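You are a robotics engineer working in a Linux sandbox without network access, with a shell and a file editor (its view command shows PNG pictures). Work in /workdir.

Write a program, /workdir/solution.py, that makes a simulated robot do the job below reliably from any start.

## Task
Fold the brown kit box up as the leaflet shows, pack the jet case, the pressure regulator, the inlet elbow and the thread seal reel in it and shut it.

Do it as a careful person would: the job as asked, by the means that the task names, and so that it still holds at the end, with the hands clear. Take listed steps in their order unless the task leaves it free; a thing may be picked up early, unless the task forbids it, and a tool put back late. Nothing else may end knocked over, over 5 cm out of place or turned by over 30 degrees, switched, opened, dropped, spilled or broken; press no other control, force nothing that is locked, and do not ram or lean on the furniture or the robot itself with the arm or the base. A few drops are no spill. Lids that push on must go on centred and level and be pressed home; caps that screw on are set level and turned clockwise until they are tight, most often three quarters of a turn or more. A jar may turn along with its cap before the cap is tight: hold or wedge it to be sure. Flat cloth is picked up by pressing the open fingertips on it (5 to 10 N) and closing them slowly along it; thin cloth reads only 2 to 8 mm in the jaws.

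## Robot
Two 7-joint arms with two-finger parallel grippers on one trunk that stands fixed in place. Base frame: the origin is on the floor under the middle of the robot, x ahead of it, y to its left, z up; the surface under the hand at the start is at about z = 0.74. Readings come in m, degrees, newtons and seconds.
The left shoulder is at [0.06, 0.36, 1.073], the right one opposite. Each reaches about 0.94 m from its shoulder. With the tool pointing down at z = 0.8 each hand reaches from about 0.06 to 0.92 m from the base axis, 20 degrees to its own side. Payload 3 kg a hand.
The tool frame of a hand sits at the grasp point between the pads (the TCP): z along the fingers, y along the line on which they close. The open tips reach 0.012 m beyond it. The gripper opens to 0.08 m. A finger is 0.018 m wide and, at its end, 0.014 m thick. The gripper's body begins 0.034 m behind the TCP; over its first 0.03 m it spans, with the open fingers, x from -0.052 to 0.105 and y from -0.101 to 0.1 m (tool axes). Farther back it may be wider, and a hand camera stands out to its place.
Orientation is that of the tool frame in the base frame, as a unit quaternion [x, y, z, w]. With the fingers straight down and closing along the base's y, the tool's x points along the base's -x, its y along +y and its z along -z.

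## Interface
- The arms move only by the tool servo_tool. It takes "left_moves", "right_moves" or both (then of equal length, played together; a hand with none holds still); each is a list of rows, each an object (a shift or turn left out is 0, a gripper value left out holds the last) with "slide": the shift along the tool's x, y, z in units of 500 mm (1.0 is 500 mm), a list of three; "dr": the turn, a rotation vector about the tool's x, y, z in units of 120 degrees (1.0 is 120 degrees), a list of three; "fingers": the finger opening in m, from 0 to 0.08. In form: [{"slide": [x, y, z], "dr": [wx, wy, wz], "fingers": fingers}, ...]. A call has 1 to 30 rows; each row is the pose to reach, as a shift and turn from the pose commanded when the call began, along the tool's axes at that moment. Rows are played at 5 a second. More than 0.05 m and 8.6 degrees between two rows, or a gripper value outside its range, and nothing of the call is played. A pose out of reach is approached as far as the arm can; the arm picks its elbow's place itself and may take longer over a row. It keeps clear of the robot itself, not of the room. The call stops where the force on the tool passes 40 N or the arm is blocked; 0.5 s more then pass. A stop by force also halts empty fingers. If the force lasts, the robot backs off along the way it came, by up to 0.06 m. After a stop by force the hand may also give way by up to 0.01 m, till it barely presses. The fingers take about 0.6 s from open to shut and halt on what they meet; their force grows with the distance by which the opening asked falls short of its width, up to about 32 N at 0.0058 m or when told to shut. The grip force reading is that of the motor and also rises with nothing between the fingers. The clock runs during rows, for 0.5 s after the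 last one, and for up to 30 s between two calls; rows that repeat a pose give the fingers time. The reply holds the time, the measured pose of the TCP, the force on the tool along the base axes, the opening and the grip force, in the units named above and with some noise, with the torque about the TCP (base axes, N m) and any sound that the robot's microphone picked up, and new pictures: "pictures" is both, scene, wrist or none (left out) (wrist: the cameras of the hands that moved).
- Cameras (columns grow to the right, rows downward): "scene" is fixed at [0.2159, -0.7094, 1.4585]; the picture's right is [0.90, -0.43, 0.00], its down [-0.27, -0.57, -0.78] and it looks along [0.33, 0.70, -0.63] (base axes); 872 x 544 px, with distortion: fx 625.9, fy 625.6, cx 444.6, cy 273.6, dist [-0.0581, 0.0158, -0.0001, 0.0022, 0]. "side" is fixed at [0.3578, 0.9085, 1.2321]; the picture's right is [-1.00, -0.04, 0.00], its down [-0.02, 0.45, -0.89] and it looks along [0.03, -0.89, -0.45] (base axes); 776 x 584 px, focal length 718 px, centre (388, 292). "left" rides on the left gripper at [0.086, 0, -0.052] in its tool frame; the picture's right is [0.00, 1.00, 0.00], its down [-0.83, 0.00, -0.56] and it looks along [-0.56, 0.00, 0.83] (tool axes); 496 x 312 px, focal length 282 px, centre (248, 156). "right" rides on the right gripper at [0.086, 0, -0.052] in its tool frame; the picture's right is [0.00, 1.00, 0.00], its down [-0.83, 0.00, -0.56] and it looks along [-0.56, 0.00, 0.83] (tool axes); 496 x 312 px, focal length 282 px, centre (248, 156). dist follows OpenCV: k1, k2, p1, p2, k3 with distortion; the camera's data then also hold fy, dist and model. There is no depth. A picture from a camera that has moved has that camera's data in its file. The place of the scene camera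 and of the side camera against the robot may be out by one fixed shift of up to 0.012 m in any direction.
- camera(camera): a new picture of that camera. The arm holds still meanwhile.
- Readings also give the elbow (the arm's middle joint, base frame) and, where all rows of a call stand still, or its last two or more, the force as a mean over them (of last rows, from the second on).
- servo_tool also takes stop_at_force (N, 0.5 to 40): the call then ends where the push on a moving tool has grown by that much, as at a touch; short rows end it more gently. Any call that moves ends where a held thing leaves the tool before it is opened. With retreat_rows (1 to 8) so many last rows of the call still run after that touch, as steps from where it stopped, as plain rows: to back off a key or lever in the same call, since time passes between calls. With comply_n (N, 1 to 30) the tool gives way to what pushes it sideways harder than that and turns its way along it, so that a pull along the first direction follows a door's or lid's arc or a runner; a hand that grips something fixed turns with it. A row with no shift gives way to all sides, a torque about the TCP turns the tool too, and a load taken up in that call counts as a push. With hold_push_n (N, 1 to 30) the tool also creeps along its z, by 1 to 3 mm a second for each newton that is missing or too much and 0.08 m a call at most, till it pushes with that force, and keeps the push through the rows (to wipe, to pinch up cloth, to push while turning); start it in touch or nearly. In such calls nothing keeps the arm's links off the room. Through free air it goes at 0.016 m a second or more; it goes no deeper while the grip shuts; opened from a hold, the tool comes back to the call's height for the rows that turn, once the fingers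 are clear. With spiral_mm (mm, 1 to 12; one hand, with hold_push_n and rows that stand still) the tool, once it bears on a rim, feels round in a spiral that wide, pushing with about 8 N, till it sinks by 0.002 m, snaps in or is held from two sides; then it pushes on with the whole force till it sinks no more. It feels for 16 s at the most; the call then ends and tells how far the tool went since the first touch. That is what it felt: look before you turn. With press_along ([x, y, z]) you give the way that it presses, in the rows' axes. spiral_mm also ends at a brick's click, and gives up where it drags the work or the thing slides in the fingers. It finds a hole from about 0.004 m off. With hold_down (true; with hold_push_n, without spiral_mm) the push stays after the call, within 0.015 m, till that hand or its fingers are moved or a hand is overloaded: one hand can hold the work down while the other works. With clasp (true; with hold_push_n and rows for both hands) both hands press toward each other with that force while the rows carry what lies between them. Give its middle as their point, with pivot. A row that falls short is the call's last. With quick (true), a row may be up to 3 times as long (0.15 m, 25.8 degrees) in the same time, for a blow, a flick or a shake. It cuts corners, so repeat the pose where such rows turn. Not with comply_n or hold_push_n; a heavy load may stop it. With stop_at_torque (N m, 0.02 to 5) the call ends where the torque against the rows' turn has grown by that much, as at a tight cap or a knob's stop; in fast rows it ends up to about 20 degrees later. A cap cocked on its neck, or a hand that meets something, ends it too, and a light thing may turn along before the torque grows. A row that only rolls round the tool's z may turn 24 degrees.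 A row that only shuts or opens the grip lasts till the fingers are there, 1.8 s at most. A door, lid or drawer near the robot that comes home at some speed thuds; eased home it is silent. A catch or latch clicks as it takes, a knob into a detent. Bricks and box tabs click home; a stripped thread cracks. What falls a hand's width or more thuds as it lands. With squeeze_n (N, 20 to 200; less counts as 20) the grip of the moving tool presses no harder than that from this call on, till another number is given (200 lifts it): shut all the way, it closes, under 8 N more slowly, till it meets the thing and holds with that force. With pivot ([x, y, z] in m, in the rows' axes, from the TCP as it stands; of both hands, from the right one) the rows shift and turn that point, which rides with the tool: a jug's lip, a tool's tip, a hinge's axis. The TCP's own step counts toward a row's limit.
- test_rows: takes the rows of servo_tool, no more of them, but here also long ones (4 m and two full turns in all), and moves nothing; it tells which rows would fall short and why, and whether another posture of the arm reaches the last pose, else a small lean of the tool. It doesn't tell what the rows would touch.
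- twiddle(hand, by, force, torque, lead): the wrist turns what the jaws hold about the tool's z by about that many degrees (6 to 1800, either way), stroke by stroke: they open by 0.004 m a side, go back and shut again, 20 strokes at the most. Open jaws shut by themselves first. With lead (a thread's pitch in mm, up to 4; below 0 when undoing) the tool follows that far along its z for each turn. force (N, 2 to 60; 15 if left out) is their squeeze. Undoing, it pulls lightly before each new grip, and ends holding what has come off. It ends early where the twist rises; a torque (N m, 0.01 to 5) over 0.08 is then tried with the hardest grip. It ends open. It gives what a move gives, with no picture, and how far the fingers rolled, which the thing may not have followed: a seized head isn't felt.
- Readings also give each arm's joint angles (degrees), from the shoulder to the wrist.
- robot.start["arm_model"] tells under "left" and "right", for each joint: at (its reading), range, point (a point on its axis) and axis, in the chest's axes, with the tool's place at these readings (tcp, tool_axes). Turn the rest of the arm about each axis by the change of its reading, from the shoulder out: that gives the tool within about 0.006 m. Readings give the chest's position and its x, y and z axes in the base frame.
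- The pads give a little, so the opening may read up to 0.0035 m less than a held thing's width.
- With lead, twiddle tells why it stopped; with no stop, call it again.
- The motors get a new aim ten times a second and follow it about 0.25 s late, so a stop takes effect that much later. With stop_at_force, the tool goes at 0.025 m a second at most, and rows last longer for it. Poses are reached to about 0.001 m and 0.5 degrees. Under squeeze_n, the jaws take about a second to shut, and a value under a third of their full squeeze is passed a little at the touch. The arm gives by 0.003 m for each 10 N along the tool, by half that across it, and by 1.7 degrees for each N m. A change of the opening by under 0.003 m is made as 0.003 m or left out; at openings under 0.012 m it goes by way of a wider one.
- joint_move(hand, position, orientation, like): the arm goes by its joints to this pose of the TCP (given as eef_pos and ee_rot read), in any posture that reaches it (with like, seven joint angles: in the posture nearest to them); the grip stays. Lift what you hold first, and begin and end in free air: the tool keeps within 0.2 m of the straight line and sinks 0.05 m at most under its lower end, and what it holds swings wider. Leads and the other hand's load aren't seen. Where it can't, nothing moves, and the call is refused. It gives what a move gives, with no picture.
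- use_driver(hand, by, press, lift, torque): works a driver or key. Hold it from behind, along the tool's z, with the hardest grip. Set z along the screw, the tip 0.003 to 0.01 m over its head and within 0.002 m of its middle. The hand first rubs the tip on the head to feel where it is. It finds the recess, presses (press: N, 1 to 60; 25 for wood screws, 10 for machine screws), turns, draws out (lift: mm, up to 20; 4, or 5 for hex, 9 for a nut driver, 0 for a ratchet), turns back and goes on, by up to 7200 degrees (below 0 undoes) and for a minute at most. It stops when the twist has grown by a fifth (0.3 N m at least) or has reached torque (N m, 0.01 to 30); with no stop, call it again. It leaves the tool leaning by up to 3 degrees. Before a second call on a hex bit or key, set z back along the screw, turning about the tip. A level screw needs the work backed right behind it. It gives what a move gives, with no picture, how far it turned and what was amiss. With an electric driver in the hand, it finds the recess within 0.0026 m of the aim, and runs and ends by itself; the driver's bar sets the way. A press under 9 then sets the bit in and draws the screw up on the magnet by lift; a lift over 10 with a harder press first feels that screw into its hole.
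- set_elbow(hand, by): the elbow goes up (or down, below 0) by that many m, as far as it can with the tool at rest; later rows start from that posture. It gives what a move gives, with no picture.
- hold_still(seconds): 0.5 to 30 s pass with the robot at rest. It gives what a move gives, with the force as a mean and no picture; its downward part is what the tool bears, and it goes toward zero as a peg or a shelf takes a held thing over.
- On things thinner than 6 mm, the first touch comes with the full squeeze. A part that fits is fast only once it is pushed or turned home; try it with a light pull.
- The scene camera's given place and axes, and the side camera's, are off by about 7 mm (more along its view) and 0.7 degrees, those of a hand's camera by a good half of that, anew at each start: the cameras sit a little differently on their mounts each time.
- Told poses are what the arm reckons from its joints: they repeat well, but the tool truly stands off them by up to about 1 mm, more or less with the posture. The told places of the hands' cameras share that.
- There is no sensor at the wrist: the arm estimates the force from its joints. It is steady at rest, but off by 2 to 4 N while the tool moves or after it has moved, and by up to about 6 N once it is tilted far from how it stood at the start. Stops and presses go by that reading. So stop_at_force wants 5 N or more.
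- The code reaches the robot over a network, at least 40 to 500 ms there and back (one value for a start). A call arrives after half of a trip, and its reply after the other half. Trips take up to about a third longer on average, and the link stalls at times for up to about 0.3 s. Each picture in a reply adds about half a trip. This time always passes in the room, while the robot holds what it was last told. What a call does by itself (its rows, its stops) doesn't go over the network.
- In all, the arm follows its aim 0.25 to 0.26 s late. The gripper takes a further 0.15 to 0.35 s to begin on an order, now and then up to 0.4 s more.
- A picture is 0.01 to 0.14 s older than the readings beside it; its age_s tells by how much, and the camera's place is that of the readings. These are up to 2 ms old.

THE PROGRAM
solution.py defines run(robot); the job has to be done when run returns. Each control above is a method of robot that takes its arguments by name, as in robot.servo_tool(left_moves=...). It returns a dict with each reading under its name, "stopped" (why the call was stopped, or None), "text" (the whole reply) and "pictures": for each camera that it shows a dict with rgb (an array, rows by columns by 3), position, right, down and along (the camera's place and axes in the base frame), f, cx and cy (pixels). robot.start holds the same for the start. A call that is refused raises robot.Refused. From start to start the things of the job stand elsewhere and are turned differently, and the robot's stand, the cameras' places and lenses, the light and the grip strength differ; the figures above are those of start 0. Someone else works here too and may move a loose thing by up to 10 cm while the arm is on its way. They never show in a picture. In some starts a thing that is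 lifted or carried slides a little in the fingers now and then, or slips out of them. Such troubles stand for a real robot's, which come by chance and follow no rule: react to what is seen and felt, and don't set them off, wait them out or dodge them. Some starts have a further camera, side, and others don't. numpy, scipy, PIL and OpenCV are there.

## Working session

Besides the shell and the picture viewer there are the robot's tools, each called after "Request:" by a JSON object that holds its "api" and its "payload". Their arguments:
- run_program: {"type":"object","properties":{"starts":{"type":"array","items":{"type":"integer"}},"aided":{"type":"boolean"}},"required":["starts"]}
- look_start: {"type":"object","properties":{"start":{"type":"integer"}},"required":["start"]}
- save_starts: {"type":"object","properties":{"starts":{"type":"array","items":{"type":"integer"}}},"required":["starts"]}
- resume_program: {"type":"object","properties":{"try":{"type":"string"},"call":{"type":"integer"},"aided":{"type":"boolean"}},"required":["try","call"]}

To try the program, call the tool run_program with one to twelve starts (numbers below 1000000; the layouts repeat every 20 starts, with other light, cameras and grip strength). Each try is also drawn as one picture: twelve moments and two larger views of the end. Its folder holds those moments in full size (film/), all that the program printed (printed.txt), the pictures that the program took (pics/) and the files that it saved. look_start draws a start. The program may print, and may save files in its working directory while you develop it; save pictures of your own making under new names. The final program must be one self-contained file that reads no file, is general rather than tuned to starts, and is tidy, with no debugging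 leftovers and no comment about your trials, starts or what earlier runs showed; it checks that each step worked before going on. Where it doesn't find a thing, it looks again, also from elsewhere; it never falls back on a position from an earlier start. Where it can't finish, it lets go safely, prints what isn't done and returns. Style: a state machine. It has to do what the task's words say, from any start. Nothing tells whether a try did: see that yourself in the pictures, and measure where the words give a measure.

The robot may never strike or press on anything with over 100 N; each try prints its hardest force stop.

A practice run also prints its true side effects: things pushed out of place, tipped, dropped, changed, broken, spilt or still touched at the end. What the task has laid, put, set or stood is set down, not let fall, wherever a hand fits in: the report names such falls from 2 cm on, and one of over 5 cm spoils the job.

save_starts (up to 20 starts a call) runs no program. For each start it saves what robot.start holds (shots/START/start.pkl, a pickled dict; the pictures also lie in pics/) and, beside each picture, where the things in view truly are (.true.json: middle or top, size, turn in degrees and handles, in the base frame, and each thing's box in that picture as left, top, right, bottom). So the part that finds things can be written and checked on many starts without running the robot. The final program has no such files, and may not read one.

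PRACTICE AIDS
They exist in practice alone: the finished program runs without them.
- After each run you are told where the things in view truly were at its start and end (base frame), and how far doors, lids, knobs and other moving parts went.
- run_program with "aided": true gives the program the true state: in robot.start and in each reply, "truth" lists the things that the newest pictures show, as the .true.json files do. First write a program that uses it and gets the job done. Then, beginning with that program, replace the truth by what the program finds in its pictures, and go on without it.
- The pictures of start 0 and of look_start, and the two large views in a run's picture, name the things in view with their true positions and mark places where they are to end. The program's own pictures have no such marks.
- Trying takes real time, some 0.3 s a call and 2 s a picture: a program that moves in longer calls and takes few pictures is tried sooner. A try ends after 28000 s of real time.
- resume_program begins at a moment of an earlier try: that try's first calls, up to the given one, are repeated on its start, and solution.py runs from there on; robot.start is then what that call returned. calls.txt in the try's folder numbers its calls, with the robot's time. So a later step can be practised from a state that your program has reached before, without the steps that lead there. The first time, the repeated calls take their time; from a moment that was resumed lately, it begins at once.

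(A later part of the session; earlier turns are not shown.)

```bash
cd /workdir && cat p5_arms.py && cat p2_model.py && cat cl.sh build.py dev.py
```

```text
# ---------------------------------------------------------------- the arms

SIDE = {'left': 1, 'right': -1}
DOWN = upright(-X)
FAST = 0.045                    # metres per row in free air
OPEN = 0.08
SHOULDER = {hand: vec(0.06, 0.36 * side, 1.073) for hand, side in SIDE.items()}


class Pose(NamedTuple):
    place: np.ndarray           # of the TCP
    axes: np.ndarray
    opening: float = None       # None leaves the fingers as they are
    step: float = FAST          # metres per row on the way there

    def shifted(self, by, step=FAST):
        return Pose(self.place + by, self.axes, None, step)

    def withdrawn(self, distance, step=FAST):
        return self.shifted(-distance * self.axes[:, 2], step)


def to_wrist(pose, hand):
    """From a shoulder to the last joint of its arm."""
    return pose.place - 0.207 * pose.axes[:, 2] - SHOULDER[hand]


def made_easy(pose, hand):
    """A pose that need not be exact, moved far enough from the shoulder to be easy for the arm."""
    away = (pose.place - SHOULDER[hand]) * (1, 1, 0)
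    return pose._replace(place=pose.place + unit(away) * max(0, 0.37 - np.linalg.norm(away)))


def lean_and_yaw(axes, hand):
    """Split tool axes into a lean (rotation vector) and a yaw within that wrist's range, in radians."""
    swing = np.cross(-Z, axes[:, 2])
    lean = swing * np.arccos(np.clip(-axes[2, 2], -1, 1)) / (np.linalg.norm(swing) + 1e-12)
    level = cv2.Rodrigues(-lean)[0] @ axes
    inward = wrap(SIDE[hand] * np.degrees(np.arctan2(-level[1, 0], -level[0, 0])) + 35) - 35
    return vec(*lean[:2], np.radians(SIDE[hand] * inward))


def between(start, end, share, hand):
    turn = (1 - share) * lean_and_yaw(start.axes, hand) + share * lean_and_yaw(end.axes, hand)
    axes = cv2.Rodrigues(turn * (1, 1, 0))[0] @ cv2.Rodrigues(turn * Z)[0] @ DOWN
    return Pose(start.place + (end.place - start.place) * share, axes, end.opening)


def rows_needed(start, end, hand):
    turn = np.degrees(lean_and_yaw(end.axes, hand) - lean_and_yaw(start.axes, hand))
    shift = np.linalg.norm(end.place - start.place)
    return int(np.ceil(max(shift / end.step, (np.linalg.norm(turn[:2]) + abs(turn[2])) / 8.3, 1) - 1e-6))


class Arms:
    """Plays paths of poses and keeps track of what each hand was last told."""

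    def __init__(self, robot):
        self.robot, self.reply = robot, robot.start
        self.aim = {hand: self.measured(hand) for hand in HANDS}
        self.clicks = 0

    def measured(self, hand):
        return Pose(vec(*self.reply[f'{hand}_eef_pos']), Rotation.from_quat(self.reply[f'{hand}_ee_rot']).as_matrix())

    def width(self, hand):
        return self.reply[f'{hand}_gripper_width']

    def force(self, hand):
        return vec(*self.reply[f'{hand}_force'])

    def take(self, reply):
        self.reply = reply
        self.clicks += sum(line.count('click') for line in reply['text'].splitlines() if line.startswith('heard'))

    def wait(self, seconds):
        self.take(self.robot.hold_still(seconds=seconds))

    def picture(self, hand):
        return self.robot.camera(camera=hand)['pictures'][hand]

    def play(self, paths, touch=None, laden=False):
        """Move the hands together through equally many poses each.

        With touch (N) the move ends where the push has grown by that much; returns whether it did.
        A laden hand is to lose nothing on the way."""
        rows = {hand: [] for hand in paths}
        for legs in zip(*[zip([self.aim[hand], *path], path) for hand, path in paths.items()]):
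            count = max(rows_needed(*leg, hand) for hand, leg in zip(paths, legs))
            for hand, leg in zip(paths, legs):
                rows[hand] += [between(*leg, k / count, hand) for k in range(1, count + 1)]
        while any(rows.values()):
            count = min(self.rows_in_a_call(hand, poses) for hand, poses in rows.items())
            earlier = dict(self.aim)
            hitch = self.send({hand: poses[:count] for hand, poses in rows.items()}, touch)
            if not hitch:
                rows = {hand: poses[count:] for hand, poses in rows.items()}
                continue
            if touch and 'as was asked' in hitch:
                return True
            row = min(count, max(map(int, re.findall(r'\d+', hitch.split('(')[0])), default=count))
            if 'left the tool' in hitch and not laden:
                # Card that slides off the fingers ends the call and lets the other hand's push go: take both up again.
                for hand in set(HANDS) - set(paths):
                    self.move(hand, earlier[hand]._replace(step=0.002))
                return self.play({hand: poses[row - 1:] for hand, poses in rows.items()}, touch)
            lack = re.search(r'short by ([\d.]+) m and ([\d.]+) degrees', hitch)
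            if lack and float(lack[1]) < 0.008 and float(lack[2]) < 7:
                return self.play({hand: poses[row:] for hand, poses in rows.items()}, touch, laden)
            raise (OutOfReach if lack else Trouble)(hitch)
        return False

    def rows_in_a_call(self, hand, poses):
        too_far = [np.linalg.norm(turn_between(self.aim[hand].axes, pose.axes)) > 115 for pose in poses[:30]]
        return too_far.index(True) if any(too_far) else len(too_far)

    def send(self, rows, touch):
        """Play one call.  Returns why it ended early, or None."""
        request = {'stop_at_force': touch} if touch else {}
        for hand, poses in rows.items():
            start = self.aim[hand]
            request[f'{hand}_moves'] = [
                {'slide': ((pose.place - start.place) @ start.axes / 0.5).tolist(),
                 'dr': (turn_between(start.axes, pose.axes) / 120).tolist(),
                 **({} if pose.opening is None else {'fingers': float(pose.opening)})} for pose in poses]
        self.take(self.robot.servo_tool(**request))
        if self.reply['stopped']:
            self.aim = {hand: self.measured(hand) for hand in HANDS}
            return self.reply['stopped']
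        short = next((line for line in self.reply['text'].splitlines() if 'out of reach' in line), None)
        for hand, poses in rows.items():
            self.aim[hand] = self.measured(hand) if short else poses[-1]._replace(opening=None)
        return short

    def move(self, hand, *poses, touch=None, laden=False):
        return self.play({hand: poses}, touch, laden)

    def grip(self, hand, opening):
        push = np.linalg.norm(self.force(hand))
        self.move(hand, self.aim[hand]._replace(opening=opening))
        if np.linalg.norm(self.force(hand)) < push - 6:         # opening from a hold lets the push go
            self.aim[hand] = self.measured(hand)

    def travel(self, goals, height):
        """Back out along the fingers, go across with the TCP at least height above the table, and down to each hand's goal."""
        level = TABLE + height
        paths = {}
        for hand, goal in goals.items():
            start = self.aim[hand]
            paths[hand] = [start.withdrawn(max(0, level - start.place[2]) / -start.axes[2, 2]),
                           goal._replace(place=goal.place + Z * max(0, level - goal.place[2]), step=FAST), goal]
        try:
            self.play(paths)
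            stuck = False
        except OutOfReach:
            stuck = True
        for hand, (_, over, goal) in paths.items():
            if stuck or self.twisted(hand, 60):
                now = self.aim[hand]
                self.move(hand, now.shifted(Z * max(0, level + 0.04 - now.place[2])))
                self.swing_to(hand, over.shifted(Z * max(0, level + 0.04 - over.place[2])))
                self.move(hand, over, goal)
            now = self.measured(hand)
            if np.linalg.norm(now.place - goal.place) > 0.0015 or np.linalg.norm(turn_between(now.axes, goal.axes)) > 1.5:
                self.aim[hand] = now
                self.move(hand, goal)
            self.raise_elbow(hand)

    def raise_elbow(self, hand):
        """An elbow that has swung sideways brings the forearms together: put it back on top."""
        sideways = unit(np.cross(Z, to_wrist(self.aim[hand], hand)))
        if abs(sideways @ (self.reply[f'{hand}_elbow'] - SHOULDER[hand])) > 0.08:
            self.take(self.robot.set_elbow(hand=hand, by=0.3))

    def twisted(self, hand, degrees):
        return abs(self.reply[f'{hand}_joint angles'][2]) > degrees

    def swing_to(self, hand, pose):
        """Go by the joints to a pose in free air, arriving with the elbow on top and the joints far from their ends."""
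        x, y, _ = to_wrist(pose, hand)
        bearing = np.degrees(np.arctan2(-SIDE[hand] * y, x))
        roll = bearing + np.degrees(SIDE[hand] * lean_and_yaw(pose.axes, hand)[2])
        try:
            self.take(self.robot.joint_move(hand=hand, position=pose.place.tolist(), like=[bearing, 10, 0, 130, 0, 50, roll],
                                            orientation=Rotation.from_matrix(pose.axes).as_quat().tolist()))
        except self.robot.Refused:
            return
        self.aim[hand] = self.measured(hand)

    def mend_posture(self, hand):
        if self.twisted(hand, 25):
            self.swing_to(hand, self.aim[hand])


# ---------------------------------------------------------------- the box as a hinged model

SIDE_X, EAR_Y, BASE_Y = 0.096, 0.075, 0.078         # creases, measured on the flat blank
WALL, TOP_Y, LID_Y, WING_X, FLAP_Y = 0.0506, -0.1344, 0.1287, 0.0922, 0.2762
SIDE_EDGE, FRONT_EDGE, WING_EDGE, FLAP_EDGE = 0.1467, -0.1838, 0.134, 0.319


def both_halves(half):
    return half + [(-x, y) for x, y in reversed(half)]


def make_panels():
    """name: (parent, a point of the crease, direction away from the crease, flat outline)"""
    panels = {
        'base': (None, (0, BASE_Y), (0, -1), both_halves([(SIDE_X, -BASE_Y), (SIDE_X, BASE_Y)])),
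        'front': ('base', (0, -BASE_Y), (0, -1), both_halves([(SIDE_X, -BASE_Y), (SIDE_X, -LID_Y)])),
        'top': ('front', (0, -LID_Y), (0, -1), both_halves([(0.094, -LID_Y), (0.094, TOP_Y)])),
        'inner': ('top', (0, TOP_Y), (0, -1), both_halves([
            (0.094, TOP_Y), (0.091, FRONT_EDGE), (0.070, FRONT_EDGE), (0.068, -0.1865),
            (0.037, -0.1865), (0.035, FRONT_EDGE)])),
        'back': (None, (0, BASE_Y), (0, 1), both_halves([(SIDE_X, BASE_Y), (SIDE_X, LID_Y)])),
        'lid': ('back', (0, LID_Y), (0, 1), both_halves([(WING_X, LID_Y), (WING_X, FLAP_Y + 0.001)])),
        'flap': ('lid', (0, FLAP_Y), (0, 1), both_halves([(0.087, FLAP_Y), (0.075, FLAP_EDGE)]))}
    ears = {-1: [(0.0975, EAR_Y), (0.145, EAR_Y), (0.145, 0.1175), (0.1355, 0.136), (0.0975, 0.136)],
            1: [(0.0975, EAR_Y), (0.145, EAR_Y), (0.145, 0.1135), (0.1355, 0.132), (0.0975, 0.132)]}
    wing = [(WING_X, 0.133), (0.105, 0.138), (0.117, 0.149), (0.128, 0.1685), (WING_EDGE, 0.1815),
            (WING_EDGE, 0.2543), (WING_X, 0.271)]
    side = [(SIDE_X, -EAR_Y), (SIDE_EDGE, -EAR_Y), (SIDE_EDGE, EAR_Y), (SIDE_X, EAR_Y)]
    for s in (1, -1):
        panels['side', s] = ('base', (s * SIDE_X, 0), (s, 0), [(s * x, y) for x, y in side])
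        panels['wing', s] = ('lid', (s * WING_X, 0), (s, 0), [(s * x, y) for x, y in wing])
        for e, ear in ears.items():
            panels['ear', s, e] = (('side', s), (0, e * EAR_Y), (0, e), [(s * x, e * y) for x, y in ear])
    return panels


PANELS = make_panels()


def hangs_on(name, creases):
    """Whether a panel moves with one of those creases."""
    return name is not None and (name in creases or hangs_on(PANELS[name][0], creases))


def rim_samples(outline, spacing=0.005):
    """Points along a panel's rim, each with a second point a little farther along."""
    points = []
    for a, b in zip(np.array(outline), np.roll(outline, -1, axis=0)):
        length = np.linalg.norm(b - a)
        count = int(length / spacing) if length > 0.008 else 0
        for t in (np.arange(count) + 0.5) / max(count, 1):
            points.append([a + (b - a) * t, a + (b - a) * (t + 0.001 / length)])
    return np.array(points)


RIMS = {name: rim_samples(panel[3]) for name, panel in PANELS.items()}


class Box:
    """Place, turn and crease angles of the box.  flip is -1 where its frame is a mirrored one.

    The base and the back wall both turn about the crease between them, measured from the table."""

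    def __init__(self, x, y, yaw, flip):
        self.flip = flip
        self.state = {'x': x, 'y': y, 'yaw': yaw, **{name: 0.0 for name in PANELS}}

    def but(self, changes):
        other = Box(0, 0, 0, self.flip)
        other.state = {**self.state, **changes}
        return other

    def axes(self):
        return rot(Z, self.state['yaw']) @ np.diag([1, self.flip, 1])

    def origin(self):
        return vec(self.state['x'], self.state['y'], TABLE)

    def world(self, points):
        return np.asarray(points, float) @ self.axes().T + self.origin()

    def local(self, points):
        return (np.asarray(points, float) - self.origin()) @ self.axes()

    def frames(self):
        """For each panel, the map from the flat blank to the base frame."""
        frames = {}
        for name, (parent, crease, out, _) in PANELS.items():
            axes, shift = frames[parent] if parent else (self.axes(), self.origin())
            fold = rot(vec(out[1], -out[0], 0), self.state[name])
            pivot = vec(*crease, CARD / 2)
            frames[name] = (axes @ fold, shift + axes @ (pivot - fold @ pivot))
        return frames

    def spot(self, name, x, y):
        """Where a point of the flat blank now is, in the box frame."""
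        axes, shift = self.frames()[name]
        return self.local(axes @ vec(x, y, CARD / 2) + shift)

    def height(self):
        return max(slab[..., 2].max() for slab in self.slabs().values()) - TABLE

    def slabs(self):
        """For each panel, the corners of its lower and upper face in the base frame."""
        return {name: np.array([[vec(*p, z) for p in PANELS[name][3]] for z in (0, CARD)]) @ axes.T + shift
                for name, (axes, shift) in self.frames().items()}


#!/bin/bash
# cl.sh RUN_startN firstcall lastcall [q] : compact log by call numbers
awk -v a=$2 -v b=$3 '{n=$1; sub("#","",n); if(n+0>=a && n+0<=b) print}' runs/$1/log.txt | sed -E 's/ S[fn]=[^ ]+//g; s/ E[fn][FB]=[^ ]+//g; s/^ +//; s/  +/ /g; s/\[ /[/g; s/ \]/]/g; s/(-?[0-9]+)\.[0-9]? /\1 /g; s/(-?[0-9]+)\.[0-9]?\]/\1]/g; s/ \(the readings.*//; s/ t[0-9]+ / /' | if [ -z "$4" ]; then sed -E 's/ q\[[^]]*\]//'; else cat; fi | grep -E "${G:-.}" | cut -c1-${W:-160} | head -${N:-70}
import sys,glob
# build.py [final] [stop=a,b] [resume=RUN:CALL] [from=state] [max=N] [keep=1]
A=dict((a.split('=')+[''])[:2] for a in sys.argv[1:])
src='\n\n'.join(open(f).read().rstrip('\n')+'\n' for f in('p1_base.py','p2_model.py','p3_vision.py','p4_site.py','p5_arms.py','p6_job.py'))
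if 'final' not in A:
    R=None
    if 'resume' in A:
        r,n=A['resume'].split(':'); f=glob.glob(f'runs/{r}*/state_{n}_*.b64') or glob.glob(f'runs/{r}*/state_*_{n}.b64')
        if f: f=sorted(f,key=lambda x:int(x.split('state_')[1].split('_')[0]))[0]; print(f); R=open(f).read()
        else:
            import pickle,zlib,base64
            site=pickle.loads(zlib.decompress(base64.b64decode(open(sorted(glob.glob(f'runs/{r}/state_*.b64'))[-1]).read())))['site']
            fh=open(f'runs/{r}/snap.pkl','rb')
            while (S:=pickle.load(fh))['n']<int(n): pass
            S['site']=site; print(S['n'],S['state']); R=base64.b64encode(zlib.compress(pickle.dumps(S))).decode()
    src+=f"\nSTOP_AT={A.get('stop','').split(',')!r}\nMAX_TROUBLE={int(A.get('max',2))}\nKEEP={int(A.get('keep',1))}\nPEEK={A.get('peek','')!r}\nFROM={A.get('from')!r}\nRESUME={R!r}\n"+open('dev.py').read()
    if 'extra' in A: src+=open(A['extra']).read()
open('solution.py','w').write(src); compile(src,'solution.py','exec')


# ================= development harness
import pickle, base64, zlib, traceback, time
np.set_printoptions(precision=1, suppress=True, linewidth=200)
_LOG = open('log.txt', 'w')
class _Stop(BaseException): pass
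class _Proxy:
    def __init__(s, robot, n): s._r = robot; s.n = n; s.start = robot.start; s.Refused = robot.Refused; s.T = {}; s.seen = {}; s.clock = robot.start['clock']; s.last = robot.start
    def __getattr__(s, name):
        f = getattr(s._r, name)
        def call(**k):
            pickle.dump(dict(_snap(_J), state=_ST[-1], site=None), _SN); _SN.flush()
            try: r = f(**k)
            except s.Refused as e:
                s.n += 1; log('REFUSED', name, e); raise
            s.n += 1; s.clock = r.get('clock', s.clock); s.last = r
            if name == 'camera': s.T.update({t['name'].replace('brown kit box ', ''): dict(t, n=s.n) for t in r.get('truth', [])})
            extra = [l for l in r['text'].split('\n') if l and not l.startswith(('left_', 'right_', 'left joints', 'right joints', 'chest', 'clock', 'stops'))]
            if name in ('servo_tool', 'joint_move', 'set_elbow'):
                for h in HANDS:
                    if h + '_moves' in k or k.get('hand') == h:
                        p = vec(*r[h + '_eef_pos']); b = _J.box
                        F = vec(*r[h + '_force'])
                        _LOG.write(f"      #{s.n} t{s.clock:.0f} {name[2] if name[2]=='t' else name[0]} {h[0]} {(b.local(p) if b else p)*1000} F{F@b.axes() if b else F} w{r[h+'_gripper_width']*1000:.1f} q{[round(a) for a in r[h+'_joint angles']]}".replace(', ', ' ') + s.changes(r) + '\n')
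            if extra and name != 'camera': log('  txt', str(extra)[:260])
            if name == 'camera' and k['camera'] != 'scene' and (PEEK == '1' or _ST[-1] in PEEK.split(',')): s.camera(camera='scene')
            return r
        return call
    def changes(s, r):
        out = ''
        for t in r.get('truth', []):
            n = t['name'].replace('brown kit box ', ''); v = t.get('now')
            if v is not None and abs(v - s.seen.get(n, 0)) > 2: s.seen[n] = v; out += ' ' + ''.join(w[0] for w in n.split()).upper() + f'={v:.0f}'
            if n == 'brown kit box':
                v = vec(*t['centre'], t['yaw'] / 1000 * 1.5)
                if np.abs(v - s.seen.get(n, 0)).max() > 0.0025: s.seen[n] = v; out += f" B{t['centre']}{t['yaw']}"
        return out
def log(*a):
    _LOG.write(f'#{_P.n} t{_P.clock:.0f} ' + ' '.join(map(str, a)) + '\n'); _LOG.flush()
def _tname(k, flip):
    if isinstance(k, str): return {'front': 'front wall', 'top': 'wall top', 'inner': 'inner wall', 'back': 'back wall', 'lid': 'lid', 'flap': 'lid flap'}.get(k)
    side = 'right' if k[1] * flip > 0 else 'left'
    return side + {'side': ' side', 'wing': ' lid wing'}.get(k[0], (' front ear' if k[-1] < 0 else ' back ear'))
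def _short(k): return k if isinstance(k, str) else k[0][0].upper() + ''.join('nf'[v > 0] if i == 0 else 'FB'[v > 0] for i, v in enumerate(k[1:]))
def report(tag, box, since):
    T = {n: t for n, t in _P.T.items() if t['n'] >= since}; B = T.get('brown kit box'); s = box.state
    out = f"{tag} ({s['x']:.3f},{s['y']:.3f},{s['yaw']:.1f})"
    if B: out += f" err({(s['x']-B['centre'][0])*1000:.1f},{(s['y']-B['centre'][1])*1000:.1f},{wrap(s['yaw']-B['yaw'],180):.1f}) tilt{B['tilt']}"
    for k in PANELS:
        t = T.get(_tname(k, box.flip), {}).get('now')
        if abs(s[k]) > 1.5 or (t is not None and abs(t) > 1.5): out += f" {_short(k)}={s[k]:.0f}" + ('' if t is None else f'/{t:.0f}')
    log(out)
_fit = fit_box
def fit_box(views, box, slack, *a, **k):
    r = _fit(views, box, slack, *a, **k)
    if 'unknown' in k: return r
    report(f'  fit n{r[1]} sh{share_of_table(views, r[0]):.3f}', r[0], _P.n - len(views) * (2 if PEEK == '1' or _ST[-1] in PEEK.split(',') else 1) + 1)
    pickle.dump(dict(views=[v.pic for v in views], before=(box.state, box.flip), after=r[0].state, slack=slack, mounts=_J.mounts, T=_P.T), open(f'fit_{_P.n}.pkl', 'wb')) if KEEP else 0
    return r
_vinit = View.__init__
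def _vi(s, picture, hand, mounts, opening): _vinit(s, picture, hand, mounts, opening); s.pic = (picture, hand, opening)
View.__init__ = _vi
_note = Skills.note_parts
def _np(self, views, grid):
    f = _note(self, views, grid)
    log('  parts', *[f"{n.split()[-1]}({p[0]:.3f},{p[1]:.3f},{a:.0f})" + (f"err{(p-_P.T[n]['centre'][:2])*1000}{wrap(a-_P.T[n]['yaw'],PARTS[n].period):.0f}" if n in _P.T else '') for n, (m, p, a) in f.items()])
    return f
Skills.note_parts = _np
_SN = open('snap.pkl', 'wb')
def _snap(self):
    d = {k: v for k, v in self.__dict__.items() if k not in ('arms', 'box', 'site', 'check', 'load')}
    return dict(d=d, box=self.box and (self.box.state, self.box.flip), site=self.site and self.site.__dict__, aim={h: tuple(p) for h, p in self.arms.aim.items()}, n=_P.n)
def _wrap_state(name):
    f = getattr(Job, name)
    def g(self):
        S = dict(_snap(self), state=name)
        open(f'state_{_P.n}_{name}.b64', 'wb').write(base64.b64encode(zlib.compress(pickle.dumps(S))))
        log('STATE', name); _ST.append(name)
        if name in STOP_AT: raise _Stop()
        try: return f(self)
        except Trouble as e:
            log('TROUBLE', name, str(e)[:200], [f'{fr.name}' for fr in traceback.extract_tb(e.__traceback__)][1:5]); _P.troubles = getattr(_P, '_t', None)
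            _TR.append(name)
            if len(_TR) > MAX_TROUBLE: raise _Stop()
            raise
    setattr(Job, name, g)
_TR = []; _ST = ['']
for _n in STEPS: _wrap_state(_n)
_Proxy._t = None
def run(robot):
    global _P, _J
    S = RESUME and pickle.loads(zlib.decompress(base64.b64decode(RESUME)))
    _P = _Proxy(robot, S['n'] if S else 0); _J = job = Job(_P); state = 'survey'
    if S:
        job.__dict__.update(S['d']); state = FROM or S['state']
        if S['box']: job.box = Box(0, 0, 0, S['box'][1]).but(S['box'][0])
        if S['site']: job.site = Site.__new__(Site); job.site.__dict__.update(S['site'])
        job.arms.aim = {h: Pose(*p) for h, p in S['aim'].items()}
    try: job.run(state)
    except _Stop: print('stopped by harness', _TR)
    except Exception: log(traceback.format_exc()); print(traceback.format_exc()[-600:])
    log('END')
```

```bash
cd /workdir && for s in 24 25 55; do echo "== $s"; grep -n "STATE\|TROUBLE" runs/085_start$s/log.txt | tail -9 | cut -c1-150; done
```

```text
== 24
426:#413 t751 STATE pack
441:#426 t776 STATE pack
456:#440 t804 STATE pack
469:#452 t825 STATE pack
472:#454 t828 STATE raise_lid
505:#488 t895 STATE shut
516:#496 t918 TROUBLE shut stopped in row 6 (left hand): the force on the tool passed its limit at 40 N (the readings are from after the stop); the co
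527:#507 t935 STATE shut
545:#523 t974 STATE verify
== 25
525:#513 t862 STATE raise_lid
555:#544 t921 STATE shut
560:#547 t935 TROUBLE shut stopped in row 3 (right hand): the force on the tool passed its limit at 40 N (the readings are from after the stop); the c
570:#557 t950 STATE shut
579:#564 t966 TROUBLE shut stopped in row 15 (left hand): the force on the tool passed its limit at 40 N (the readings are from after the stop); the c
592:#577 t984 STATE shut
597:#581 t990 STATE raise_lid
651:#636 t1103 STATE shut
663:#646 t1130 STATE verify
== 55
463:#451 t833 STATE pack
476:#463 t856 STATE pack
490:#476 t883 STATE pack
503:#488 t905 STATE pack
506:#490 t907 STATE raise_lid
537:#521 t972 STATE shut
549:#531 t1001 STATE verify
554:#535 t1006 STATE shut
572:#553 t1103 STATE verify
```

```bash
cd /workdir && W=200 ./cl.sh 085_start24 484 524; echo; W=200 ./cl.sh 085_start25 540 582
```

```text
#485 s l [49 245 131] F[1 1 -1] w2 LF=68
#486 s l [49 245 131] F[-0 -0 -4] w49 LF=56
#487 s l [-71 190 241] F[0 0 -2] w0
#488 fit n235 sh0.000 (0.515,-0.051,0.6) err(-1.1,2.2,-0.4) tilt0 front=88/89 top=88/90 inner=91/90 back=32 flap=57/56 Wf=95 Wn=97/96
#488 STATE shut
#489 s l [-0 349 89] F[-0 -0 -1] w69
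#490 s l [0 349 91] F[0 -0 -2] w69
#491 s l [-0 44 106] F[2 2 -1] w69 L=42 BW=90
#492 s r [-0 -80 74] F[0 -0 0] w80
#493 s r [0 -138 89] F[-0 -0 0] w80
#494 s l [-0 30 88] F[0 1 -1] w69 L=64
#495 s r [0 -76 69] F[-0 -2 -1] w80 L=61 LF=101
#496 s l [0 30 88] F[-0 1 -1] w69 B[0.517, -0.056, 0.741]1 L=65 LF=106
#496 s r [-0 -77 68] F[0 -2 0] w80
#496 txt ['stopped in row 6 (left hand): the force on the tool passed its limit at 40 N
#496 TROUBLE shut stopped in row 6 (left hand): the force on the tool passed its limit at 40 N
#497 s l [1 30 88] F[-1 1 -0] w79
#498 s l [-30 471 298] F[-1 -1 -2] w79 B[0.517, -0.05, 0.741]1 LF=66
#499 s r [-0 -77 68] F[0 -1 2] w80
#500 s r [-38 -369 299] F[1 -0 0] w80 LF=60 L=33
#501 s l [-11 350 428] F[-0 2 -1] w0
#501 s r [-17 -249 428] F[0 -0 0] w0
#502 s l [-11 350 429] F[0 0 -2] w0
#505 s l [8 351 410] F[-0 0 0] w0
#505 s r [2 -249 409] F[0 0 1] w0
#507 fit n555 sh0.010 (0.514,-0.051,0.4) err(-2.9,-1.1,-0.6) tilt0 front=85/89 top=88/90 inner=91/90 back=57 lid=1/33 flap=79/60 Wf=90/96 Wn=95/96
#507 STATE shut
#508 s l [-20 280 280] F[0 0 0] w0
#508 s r [-19 -159 280] F[0 0 1] w0
#510 fit n446 sh0.000 (0.516,-0.051,0.4) err(-0.8,-0.9,-0.6) tilt0 front=85/89 top=88/90 inner=91/90 back=39 lid=38/33 flap=49/60 Wf=90/96 Wn=95/96
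#511 s r [-0 -66 109] F[-0 -2 -0] w79
#512 s r [-0 -75 68] F[-3 -0 13] w79
#513 s r [-0 -75 67] F[-6 -0 21] w79
#514 s l [-0 197 58] F[0 -0 -3] w0 BW=43
#515 s l [-0 44 105] F[-0 1 -3] w69 L=46 BW=90
#516 s r [0 -76 73] F[-0 -0 -0] w79 LF=52
#517 s r [-0 -137 88] F[0 -0 0] w79 L=48
#518 s l [-0 30 88] F[1 1 -1] w69 L=68
#519 s r [0 -75 69] F[0 -3 -1] w79 L=64 LF=99
#520 s l [-1 26 74] F[1 2 0] w69 L=86 LF=92 BW=87
#520 s r [0 -81 69] F[-0 0 0] w79
#521 s r [-0 -212 127] F[1 -0 0] w79
#522 s l [-0 19 67] F[-1 1 -0] w69 L=92 LF=88
#523 s l [-0 19 86] F[0 -0 -2] w69
#523 STATE verify
#524 s l [-20 280 172] F[-0 0 -3] w0
#524 s r [-19 -160 171] F[2 0 0] w0

#541 s l [49 245 131] F[1 0 0] w2 LF=68
#542 s l [49 246 130] F[-0 -0 0] w49 LF=55
#543 s l [-70 191 242] F[-1 -0 0] w0
#544 fit n245 sh0.000 (0.494,-0.057,0.6) err(-1.4,0.9,-0.4) tilt0 front=89/89 top=88/91 inner=91/88 back=31 flap=56/55 Wf=96 Wn=99/97
#544 STATE shut
#545 s l [-0 349 90] F[-2 -0 1] w70 WT=91
#546 s l [-0 45 105] F[-0 1 2] w70 L=43 BW=90
#547 s r [0 -76 68] F[0 0 -0] w80
#547 txt ['stopped in row 3 (right hand): the force on the tool passed its limit at 40 N
#547 TROUBLE shut stopped in row 3 (right hand): the force on the tool passed its limit at 40 N
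#548 s l [0 45 106] F[0 1 3] w79
#549 s l [-8 477 300] F[-0 -0 -0] w80 BW=42
#550 s r [0 -76 68] F[0 1 0] w80
#551 s r [-17 -363 300] F[2 0 -0] w80 L=19
#552 s l [10 356 430] F[-0 0 0] w0
#552 s r [4 -243 430] F[0 0 -0] w0
#555 s l [30 356 410] F[-0 1 0] w0
#555 s r [23 -243 410] F[1 0 -0] w0
#557 fit n647 sh0.000 (0.493,-0.060,0.6) err(-1.7,-1.1,-0.4) tilt0 front=87/90 top=88/91 inner=91/88 back=50 lid=7/19 flap=67/54 Wf=97/95 Wn=99/97
#557 STATE shut
#558 s l [-19 279 281] F[-1 -0 1] w0
#558 s r [-20 -160 280] F[1 0 0] w0
#560 fit n541 sh0.000 (0.493,-0.060,0.5) err(-1.6,-0.8,-0.5) tilt0 front=90/90 top=88/91 inner=91/88 back=40 lid=21/19 flap=50/54 Wf=97/95 Wn=98/97
#561 s r [0 -66 110] F[0 -0 1] w80
#562 s r [0 -75 67] F[-3 -0 13] w80
#563 s r [0 -75 67] F[-5 -0 19] w80
#564 s l [2 199 147] F[-1 1 5] w2 B[0.497, -0.078, 0.741]1 LF=80 L=45
#564 txt ['stopped in row 15 (left hand): the force on the tool passed its limit at 40 N
#564 TROUBLE shut stopped in row 15 (left hand): the force on the tool passed its limit at 40 N
#565 s l [1 199 147] F[-1 -0 3] w79 LF=91 L=35
#566 s l [-7 479 300] F[-1 0 0] w79 BW=13
#567 s r [1 -75 67] F[0 0 -0] w80
#568 s r [1 -75 82] F[-0 -0 0] w80
#569 s r [-18 -360 300] F[0 1 0] w80 LF=55 L=23
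#570 s l [11 358 429] F[0 0 1] w0
#570 s r [3 -241 430] F[3 0 -2] w0
#571 s l [10 359 430] F[-0 1 1] w0
#572 s r [4 -240 430] F[2 1 -1] w0
#575 s l [29 359 411] F[-0 0 0] w0
#575 s r [24 -240 409] F[2 2 -0] w0
#577 fit n757 sh0.000 (0.496,-0.080,1.1) err(-1.0,-1.7,0.1) tilt0 front=87/90 top=88/92 inner=91/87 back=17 lid=18/23 flap=50/55 Wf=95/95 Wn=98/97
#577 STATE shut
#578 s l [-19 279 225] F[0 1 1] w0
#578 s r [-21 -160 224] F[0 2 0] w0
#579 s l [-19 280 224] F[-0 1 1] w0
#581 fit n450 sh0.000 (0.495,-0.079,1.0) err(-2.4,-1.3,-0.0) tilt0 front=90/90 top=89/92 inner=91/87 back=17 lid=17/23 flap=54/55 Wf=97/95 Wn=99/97
#581 STATE raise_lid
#582 s l [-19 280 224] F[-0 0 1] w0
#582 s r [-20 -160 225] F[1 1 0] w0
```

```bash
cd /workdir && W=200 ./cl.sh 085_start55 517 560; for s in 21 22 28 30; do echo "== $s"; n=$(grep "STATE shut" runs/085_start$s/log.txt | head -1 | sed 's/#\([0-9]*\).*/\1/'); W=200 G="^#[0-9]+ r|fit" ./cl.sh 085_start$s $((n-2)) $((n+16)); done
```

```text
#518 s l [49 245 131] F[0 -1 0] w2 LF=68
#519 s l [49 245 130] F[-1 -0 -1] w49 LF=56
#520 s l [-71 190 242] F[0 0 0] w0
#521 fit n244 sh0.000 (0.530,-0.053,1.0) err(-0.2,0.9,0.0) tilt0 front=88/89 top=88/91 inner=91/88 back=31 lid=-2 flap=58/56 Wf=99 Wn=100/99
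#521 STATE shut
#522 s l [-0 349 90] F[-1 1 0] w70
#523 s l [-0 44 105] F[-0 2 0] w70 L=43 BW=90
#524 s r [-0 -78 74] F[0 0 -0] w79
#525 s r [0 -138 88] F[1 -0 0] w79
#526 s l [-0 30 88] F[-0 2 3] w70 L=66
#527 s r [-0 -75 69] F[0 -3 -2] w79 L=62 LF=103
#528 s l [-0 27 75] F[-0 6 4] w70 LF=107 L=83
#528 s r [0 -82 70] F[0 -4 -1] w79
#529 s r [0 -211 129] F[0 0 -0] w79 L=86 BW=87 LF=92
#530 s l [-0 18 67] F[-0 -0 0] w70 L=92 LF=87
#531 s l [-0 18 87] F[-1 -0 -1] w70
#531 STATE verify
#532 s l [-20 280 172] F[0 -0 -0] w0
#532 s r [-20 -159 172] F[0 -0 -0] w0
#533 j l [-19 280 171] F[-0 0 -0] w0
#535 fit n293 sh0.000 (0.530,-0.058,1.0) err(-1.2,-2.2,-0.0) tilt0 front=87/89 top=88/91 inner=91/88 back=88 lid=84/92 flap=88/87 Wf=92/97 Wn=92/98
#535 STATE shut
#536 s l [-20 279 171] F[0 0 0] w0
#536 s r [-19 -159 172] F[0 1 -0] w0
#538 fit n295 sh0.000 (0.530,-0.058,1.0) err(-1.1,-1.6,-0.0) tilt0 front=86/89 top=88/91 inner=91/88 back=88 lid=84/92 flap=88/87 Wf=92/97 Wn=92/98
#539 s r [0 -66 110] F[0 -0 0] w79
#540 s r [-0 -75 67] F[-2 0 14] w79
#541 s r [-0 -75 67] F[-3 0 20] w79
#542 s l [0 197 58] F[0 0 -0] w0
#543 s l [0 44 106] F[0 1 -1] w69
#544 s r [0 -75 74] F[0 -0 -0] w79
#545 s r [0 -137 89] F[-0 0 -1] w79
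#546 s l [1 30 88] F[0 0 1] w69
#547 s r [-0 -75 69] F[1 -0 0] w79
#548 s l [1 26 74] F[0 1 0] w69
#548 s r [-0 -81 69] F[1 1 -0] w79
#549 s r [-0 -213 129] F[0 1 0] w79
#550 s l [1 19 67] F[1 -0 0] w69
#553 s l [0 18 86] F[0 -0 -2] w69
#553 STATE verify
#554 s l [-21 280 172] F[-0 -1 -0] w0
#554 s r [-20 -159 172] F[1 0 -0] w0
#555 j l [-19 279 171] F[0 0 -0] w0
#557 fit n265 sh0.000 (0.530,-0.058,1.0) err(-0.5,-1.9,0.0) tilt0 front=87/89 top=88/91 inner=91/88 back=88 lid=92/93 flap=88/87 Wf=92/97 Wn=92/98
#558 s l [-42 479 300] F[-0 -0 1] w0
#558 s r [-57 -361 300] F[0 0 -0] w0
#558 END
== 21
#490 fit n250 sh0.000 (0.468,-0.058,0.8) err(-1.0,0.1,-0.2) tilt0 front=88/90 top=88/89 inner=91/90 back=30 flap=57/57 Wf=97 Wn=99/98
#505 fit n309 sh0.000 (0.469,-0.059,0.6) err(-1.0,-0.4,-0.4) tilt0 front=87/89 top=88/89 inner=91/90 back=87 lid=92/92 flap=88/87 Wf=92/97 Wn=92/97
== 22
#493 fit n245 sh0.000 (0.538,-0.054,-0.1) err(-1.8,2.1,-0.1) tilt0 front=90/90 top=88/91 inner=91/88 back=32 flap=57/55 Wf=96 Wn=98/96
#507 fit n253 sh0.000 (0.538,-0.059,-0.3) err(-2.8,-1.3,-0.3) tilt0 front=87/89 top=88/92 inner=91/88 back=88 lid=92/91 flap=88/89 Wf=92/95 Wn=92/96
== 28
#538 fit n241 sh0.000 (0.544,-0.055,0.1) err(-1.4,1.3,0.1) tilt0 front=89/90 top=88/91 inner=91/88 back=31 flap=58/56 Wf=100 Wn=99/97
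#553 fit n273 sh0.000 (0.545,-0.061,-0.2) err(-1.5,-1.8,-0.2) tilt0 front=87/89 top=88/91 inner=91/88 back=87 lid=92/93 flap=88/87 Wf=92/99 Wn=92/97
== 30
#497 fit n216 sh0.000 (0.538,-0.054,0.7) err(-0.3,2.0,-0.3) tilt0 front=89/89 top=88/89 inner=91/90 back=31 flap=57/56 Wf=98 Wn=100/99
#511 fit n264 sh0.000 (0.538,-0.056,0.4) err(-0.4,-0.8,-0.6) tilt0 front=87/89 top=88/89 inner=91/90 back=88 lid=92/93 flap=88/87 Wf=92/97 Wn=92/99
```

```bash
cd /workdir && sed -n 478,600p p6_job.py; grep -n "PARTS = " -B14 -A14 p*.py | cut -c1-200; ls runs/085_start24 | grep -v "fit_\|state_"; sed -n 494,498p runs/085_start24/calls.txt | cut -c1-300
```

```text
        hand = self.load[0]
        self.carry(pose.shifted(Z * 0.016, 0.02))
        self.carry(pose.shifted(Z * 0.0005, 0.003), touch=8)
        self.load = None
        self.arms.grip(hand, min(OPEN, self.arms.width(hand) + 0.008))
        self.arms.move(hand, self.arms.aim[hand].shifted(Z * 0.03, 0.015), self.arms.aim[hand].shifted(Z * 0.08))

    def set_aside(self):
        """Put the held part on the nearest free spot."""
        hand, name, grip = self.load
        swing = rot(Z, -np.degrees(lean_and_yaw(grip.axes, hand)[2]))
        spot = self.free_spot(name, self.work_zone())
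        goal = Pose(vec(*spot, 0) + swing @ (grip.place - vec(*self.parts[name][0], 0)), swing @ grip.axes)
        self.carry(grip.shifted(Z * LOW, 0.016), goal.shifted(Z * LOW, 0.03))
        self.set_down(goal)

    def check_packed(self):
        """See that every part that was put into the box lies in its place."""
        hand = min(HANDS, key=lambda key: np.linalg.norm(self.arms.aim[key].place - self.box.origin()))
        self.make_way_for(hand)
        view = self.check(hand, 0.04 * self.own_end(hand) + 0.2 * Z)
        for name in self.packed:
            spots = self.box.world(disc(0.014) + (*PARTS[name].slot, PARTS[name].seen_at))
            if sample(foreign(view, self.box), view.project(spots)[0][None]).mean() < 0.4:
                self.packed.remove(name)
                raise Trouble(f'the {name} is not in its place')

    def work_zone(self):
        """Distance to what the blank and the fingers will sweep while the box is folded."""
        goal = self.site.work_place(self.box.flip)
        swept = [goal.world(rectangle(-0.175, 0.175, -0.28, 0.38)), self.box.world(rectangle(-0.19, 0, -0.01, 0.06))]
        for share in np.linspace(0, 1, 8):
            swept += footprint(goal.but({key: goal.state[key] + share * (self.box.state[key] - goal.state[key])
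                                         for key in POSE}))
        return ROOM.distance_to(ROOM.paint(swept))

    def free_spot(self, name, zone):
        """The nearest place for a part that is out of the way and easy to reach."""
        spots = ROOM.points
        reach = np.linalg.norm(np.abs(spots) - (0.06, 0.36), axis=-1)
        cost = np.linalg.norm(spots - self.parts[name][0], axis=-1)
        lacks = [3 * (0.06 - zone), 3 * (0.05 - self.site.to_edge), 0.13 - self.site.to_stand, 0.37 - reach,
                 reach - 0.7, 0.15 - np.abs(spots[..., 1]), 10 * (0.02 - self.site.to_edge)]
        lacks += [0.11 - np.linalg.norm(spots - place, axis=-1) for key, (place, _) in self.parts.items() if key != name]
        cost += 30 * sum(np.maximum(lack, 0) for lack in lacks)
        return spots[np.unravel_index(np.argmin(cost), cost.shape)]


TABLE_GRID = Grid((0.15, -0.85), (0.95, 0.85), 0.002)
HAND_OUTLINE = np.array([(0.105, 0, -0.05), (-0.052, 0, -0.05)]
                        + [(x, y, -0.05) for x in (-0.03, 0.03) for y in (-0.1, -0.05, 0.05, 0.1)])


class Job(Skills):
    """The state machine.  Each state looks first, does what is left of its step and names the next state."""

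    def survey(self):
        for spread in (0.3, 0.18, 0.42):
            views = self.overview(spread)
            try:
                self.box = search_box(views, [Box(0, 0, yaw, flip) for flip in (1, -1) for yaw in range(-90, 90, 3)])
                self.track(views)
                break
            except Trouble:
                self.box = None
        else:
            raise Trouble('the blank cannot be found')
        self.site = Site(views, self.box)
        self.search_parts(PARTS, views)
        return 'calibrate'

    def calibrate(self):
        """Measure how the cameras sit on the hands, from views of the flat blank with the wrists turned."""
        views = []
        for yaw, x, height in ((-90, 0, 0.2), (-90, 0, 0.08), (0, -0.08, 0.2), (60, -0.04, 0.13)):
            self.travel({hand: made_easy(Pose(self.box.world((x, y, height + TIP)), rot(Z, yaw * SIDE[hand]) @ DOWN, OPEN), hand)
                         for hand, y in ((self.front, -0.14), (self.back, 0.26))})
            views += [self.look(hand) for hand in HANDS]
        box, agreeing = fit_box(views, self.box, POSE, (0.02, 0.012, 0.006, 0.003, 0.002), HANDS)
        if agreeing < 200 or max(share_of_table([view], box) for view in views) > 0.06:
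            self.mounts.update({hand: np.zeros(6) for hand in HANDS})
            raise Trouble('the blank has moved')
        self.box = box
        return 'clear'

    def clear(self):
        """Set aside the parts that lie where the box is to be folded."""
        zone = self.work_zone()
        in_the_way = [name for name, (place, _) in self.parts.items() if ROOM.read(zone, place) < 0.042]
        if not in_the_way:
            return 'near_side'
        name = max(in_the_way, key=lambda key: abs(self.parts[key][0][1]))
        hand = 'left' if self.free_spot(name, zone)[1] > 0 else 'right'
        self.make_way_for(hand)
        self.pick(hand, name)
        self.set_aside()
        return 'clear'

    def near_side(self):
        self.fold_side(-1)
        return 'shift'

    def shift(self):
        self.inspect()
        if self.near_work_place(1.5):
            return 'far_side'
        self.slide_to_work_place()
        return 'shift'

    def far_side(self):
        self.fold_side(1)
        return 'ears'

    def ears(self):
        names = [('ear', s, e) for e in (-1, 1) for s in (1, -1)]
        self.inspect(*[angles(name, -48, 95) for name in names if self.box.state[name] >= 60])
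        left = [name for name in names if self.box.state[name] < 60]
        if left:
            self.hold_down(self.back, (0, 0.265, CARD), FROM_BACK)
            for _, s, e in left:
                self.fold_ear(s, e)
            return 'ears'
        return 'front_wall'
p4_site.py-111-    return np.array([(radius * cos(a), radius * sin(a), 0) for a in range(0, 360, 20)])
p4_site.py-112-
p4_site.py-113-
p4_site.py-114-class Kind(NamedTuple):
p4_site.py-115-    outline: list           # polygons, seen from above
p4_site.py-116-    area: float
p4_site.py-117-    seen_at: float          # height at which that outline shows
p4_site.py-118-    period: float           # degrees after which it looks the same
p4_site.py-119-    width: float            # between the fingers
p4_site.py-120-    grips: list             # (point, direction in which the fingers close), in the outline's frame
p4_site.py-121-    slot: tuple             # its place in the box
p4_site.py-122-    across: bool            # there the fingers close along the box's x, else along its y
p4_site.py-123-
p4_site.py-124-
p4_site.py:125:PARTS = {
p4_site.py-126-    'jet case': Kind([rectangle(-0.03, 0.03, -0.018, 0.018)], 0.0023, 0.011, 180, 0.036,
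p4_site.py-127-                     [((0, 0), 90)], (-0.043, -0.020), False),
p4_site.py-128-    'pressure regulator': Kind([rectangle(-0.02, 0.02, -0.02, 0.02), rectangle(-0.033, 0.033, -0.007, 0.007)],
p4_site.py-129-                               0.002, 0.016, 180, 0.040, [((0, 0), 90)], (0.041, -0.019), False),
p4_site.py-130-    'inlet elbow': Kind([rectangle(-0.022, 0.022, -0.022, -0.003), rectangle(-0.022, -0.003, -0.022, 0.022)],
p4_site.py-131-                        0.0013, 0.012, 360, 0.042, [((0, -0.008), 0), ((-0.008, 0), 90)], (-0.040, 0.036), True),
p4_site.py-132-    'thread seal reel': Kind([disc(0.025)], 0.0022, 0.010, 1, 0.050,
p4_site.py-133-                             [((0, 0), angle) for angle in range(0, 180, 15)], (0.036, 0.037), True)}
p4_site.py-134-
p4_site.py-135-
p4_site.py-136-def foreign(view, box):
p4_site.py-137-    """Mask of the pixels that show neither the table nor the box's card."""
p4_site.py-138-    own = cv2.dilate(view.silhouette(box), np.ones((7, 7))) > 0
p4_site.py-139-    card = view.card & own
calls.txt
film
film.png
log.txt
pics
printed.txt
snap.pkl
solution.py
494 913.8 s servo_tool
495 916.3 s servo_tool
496 918.1 s servo_tool
497 919.4 s servo_tool
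498 924.2 s servo_tool
```

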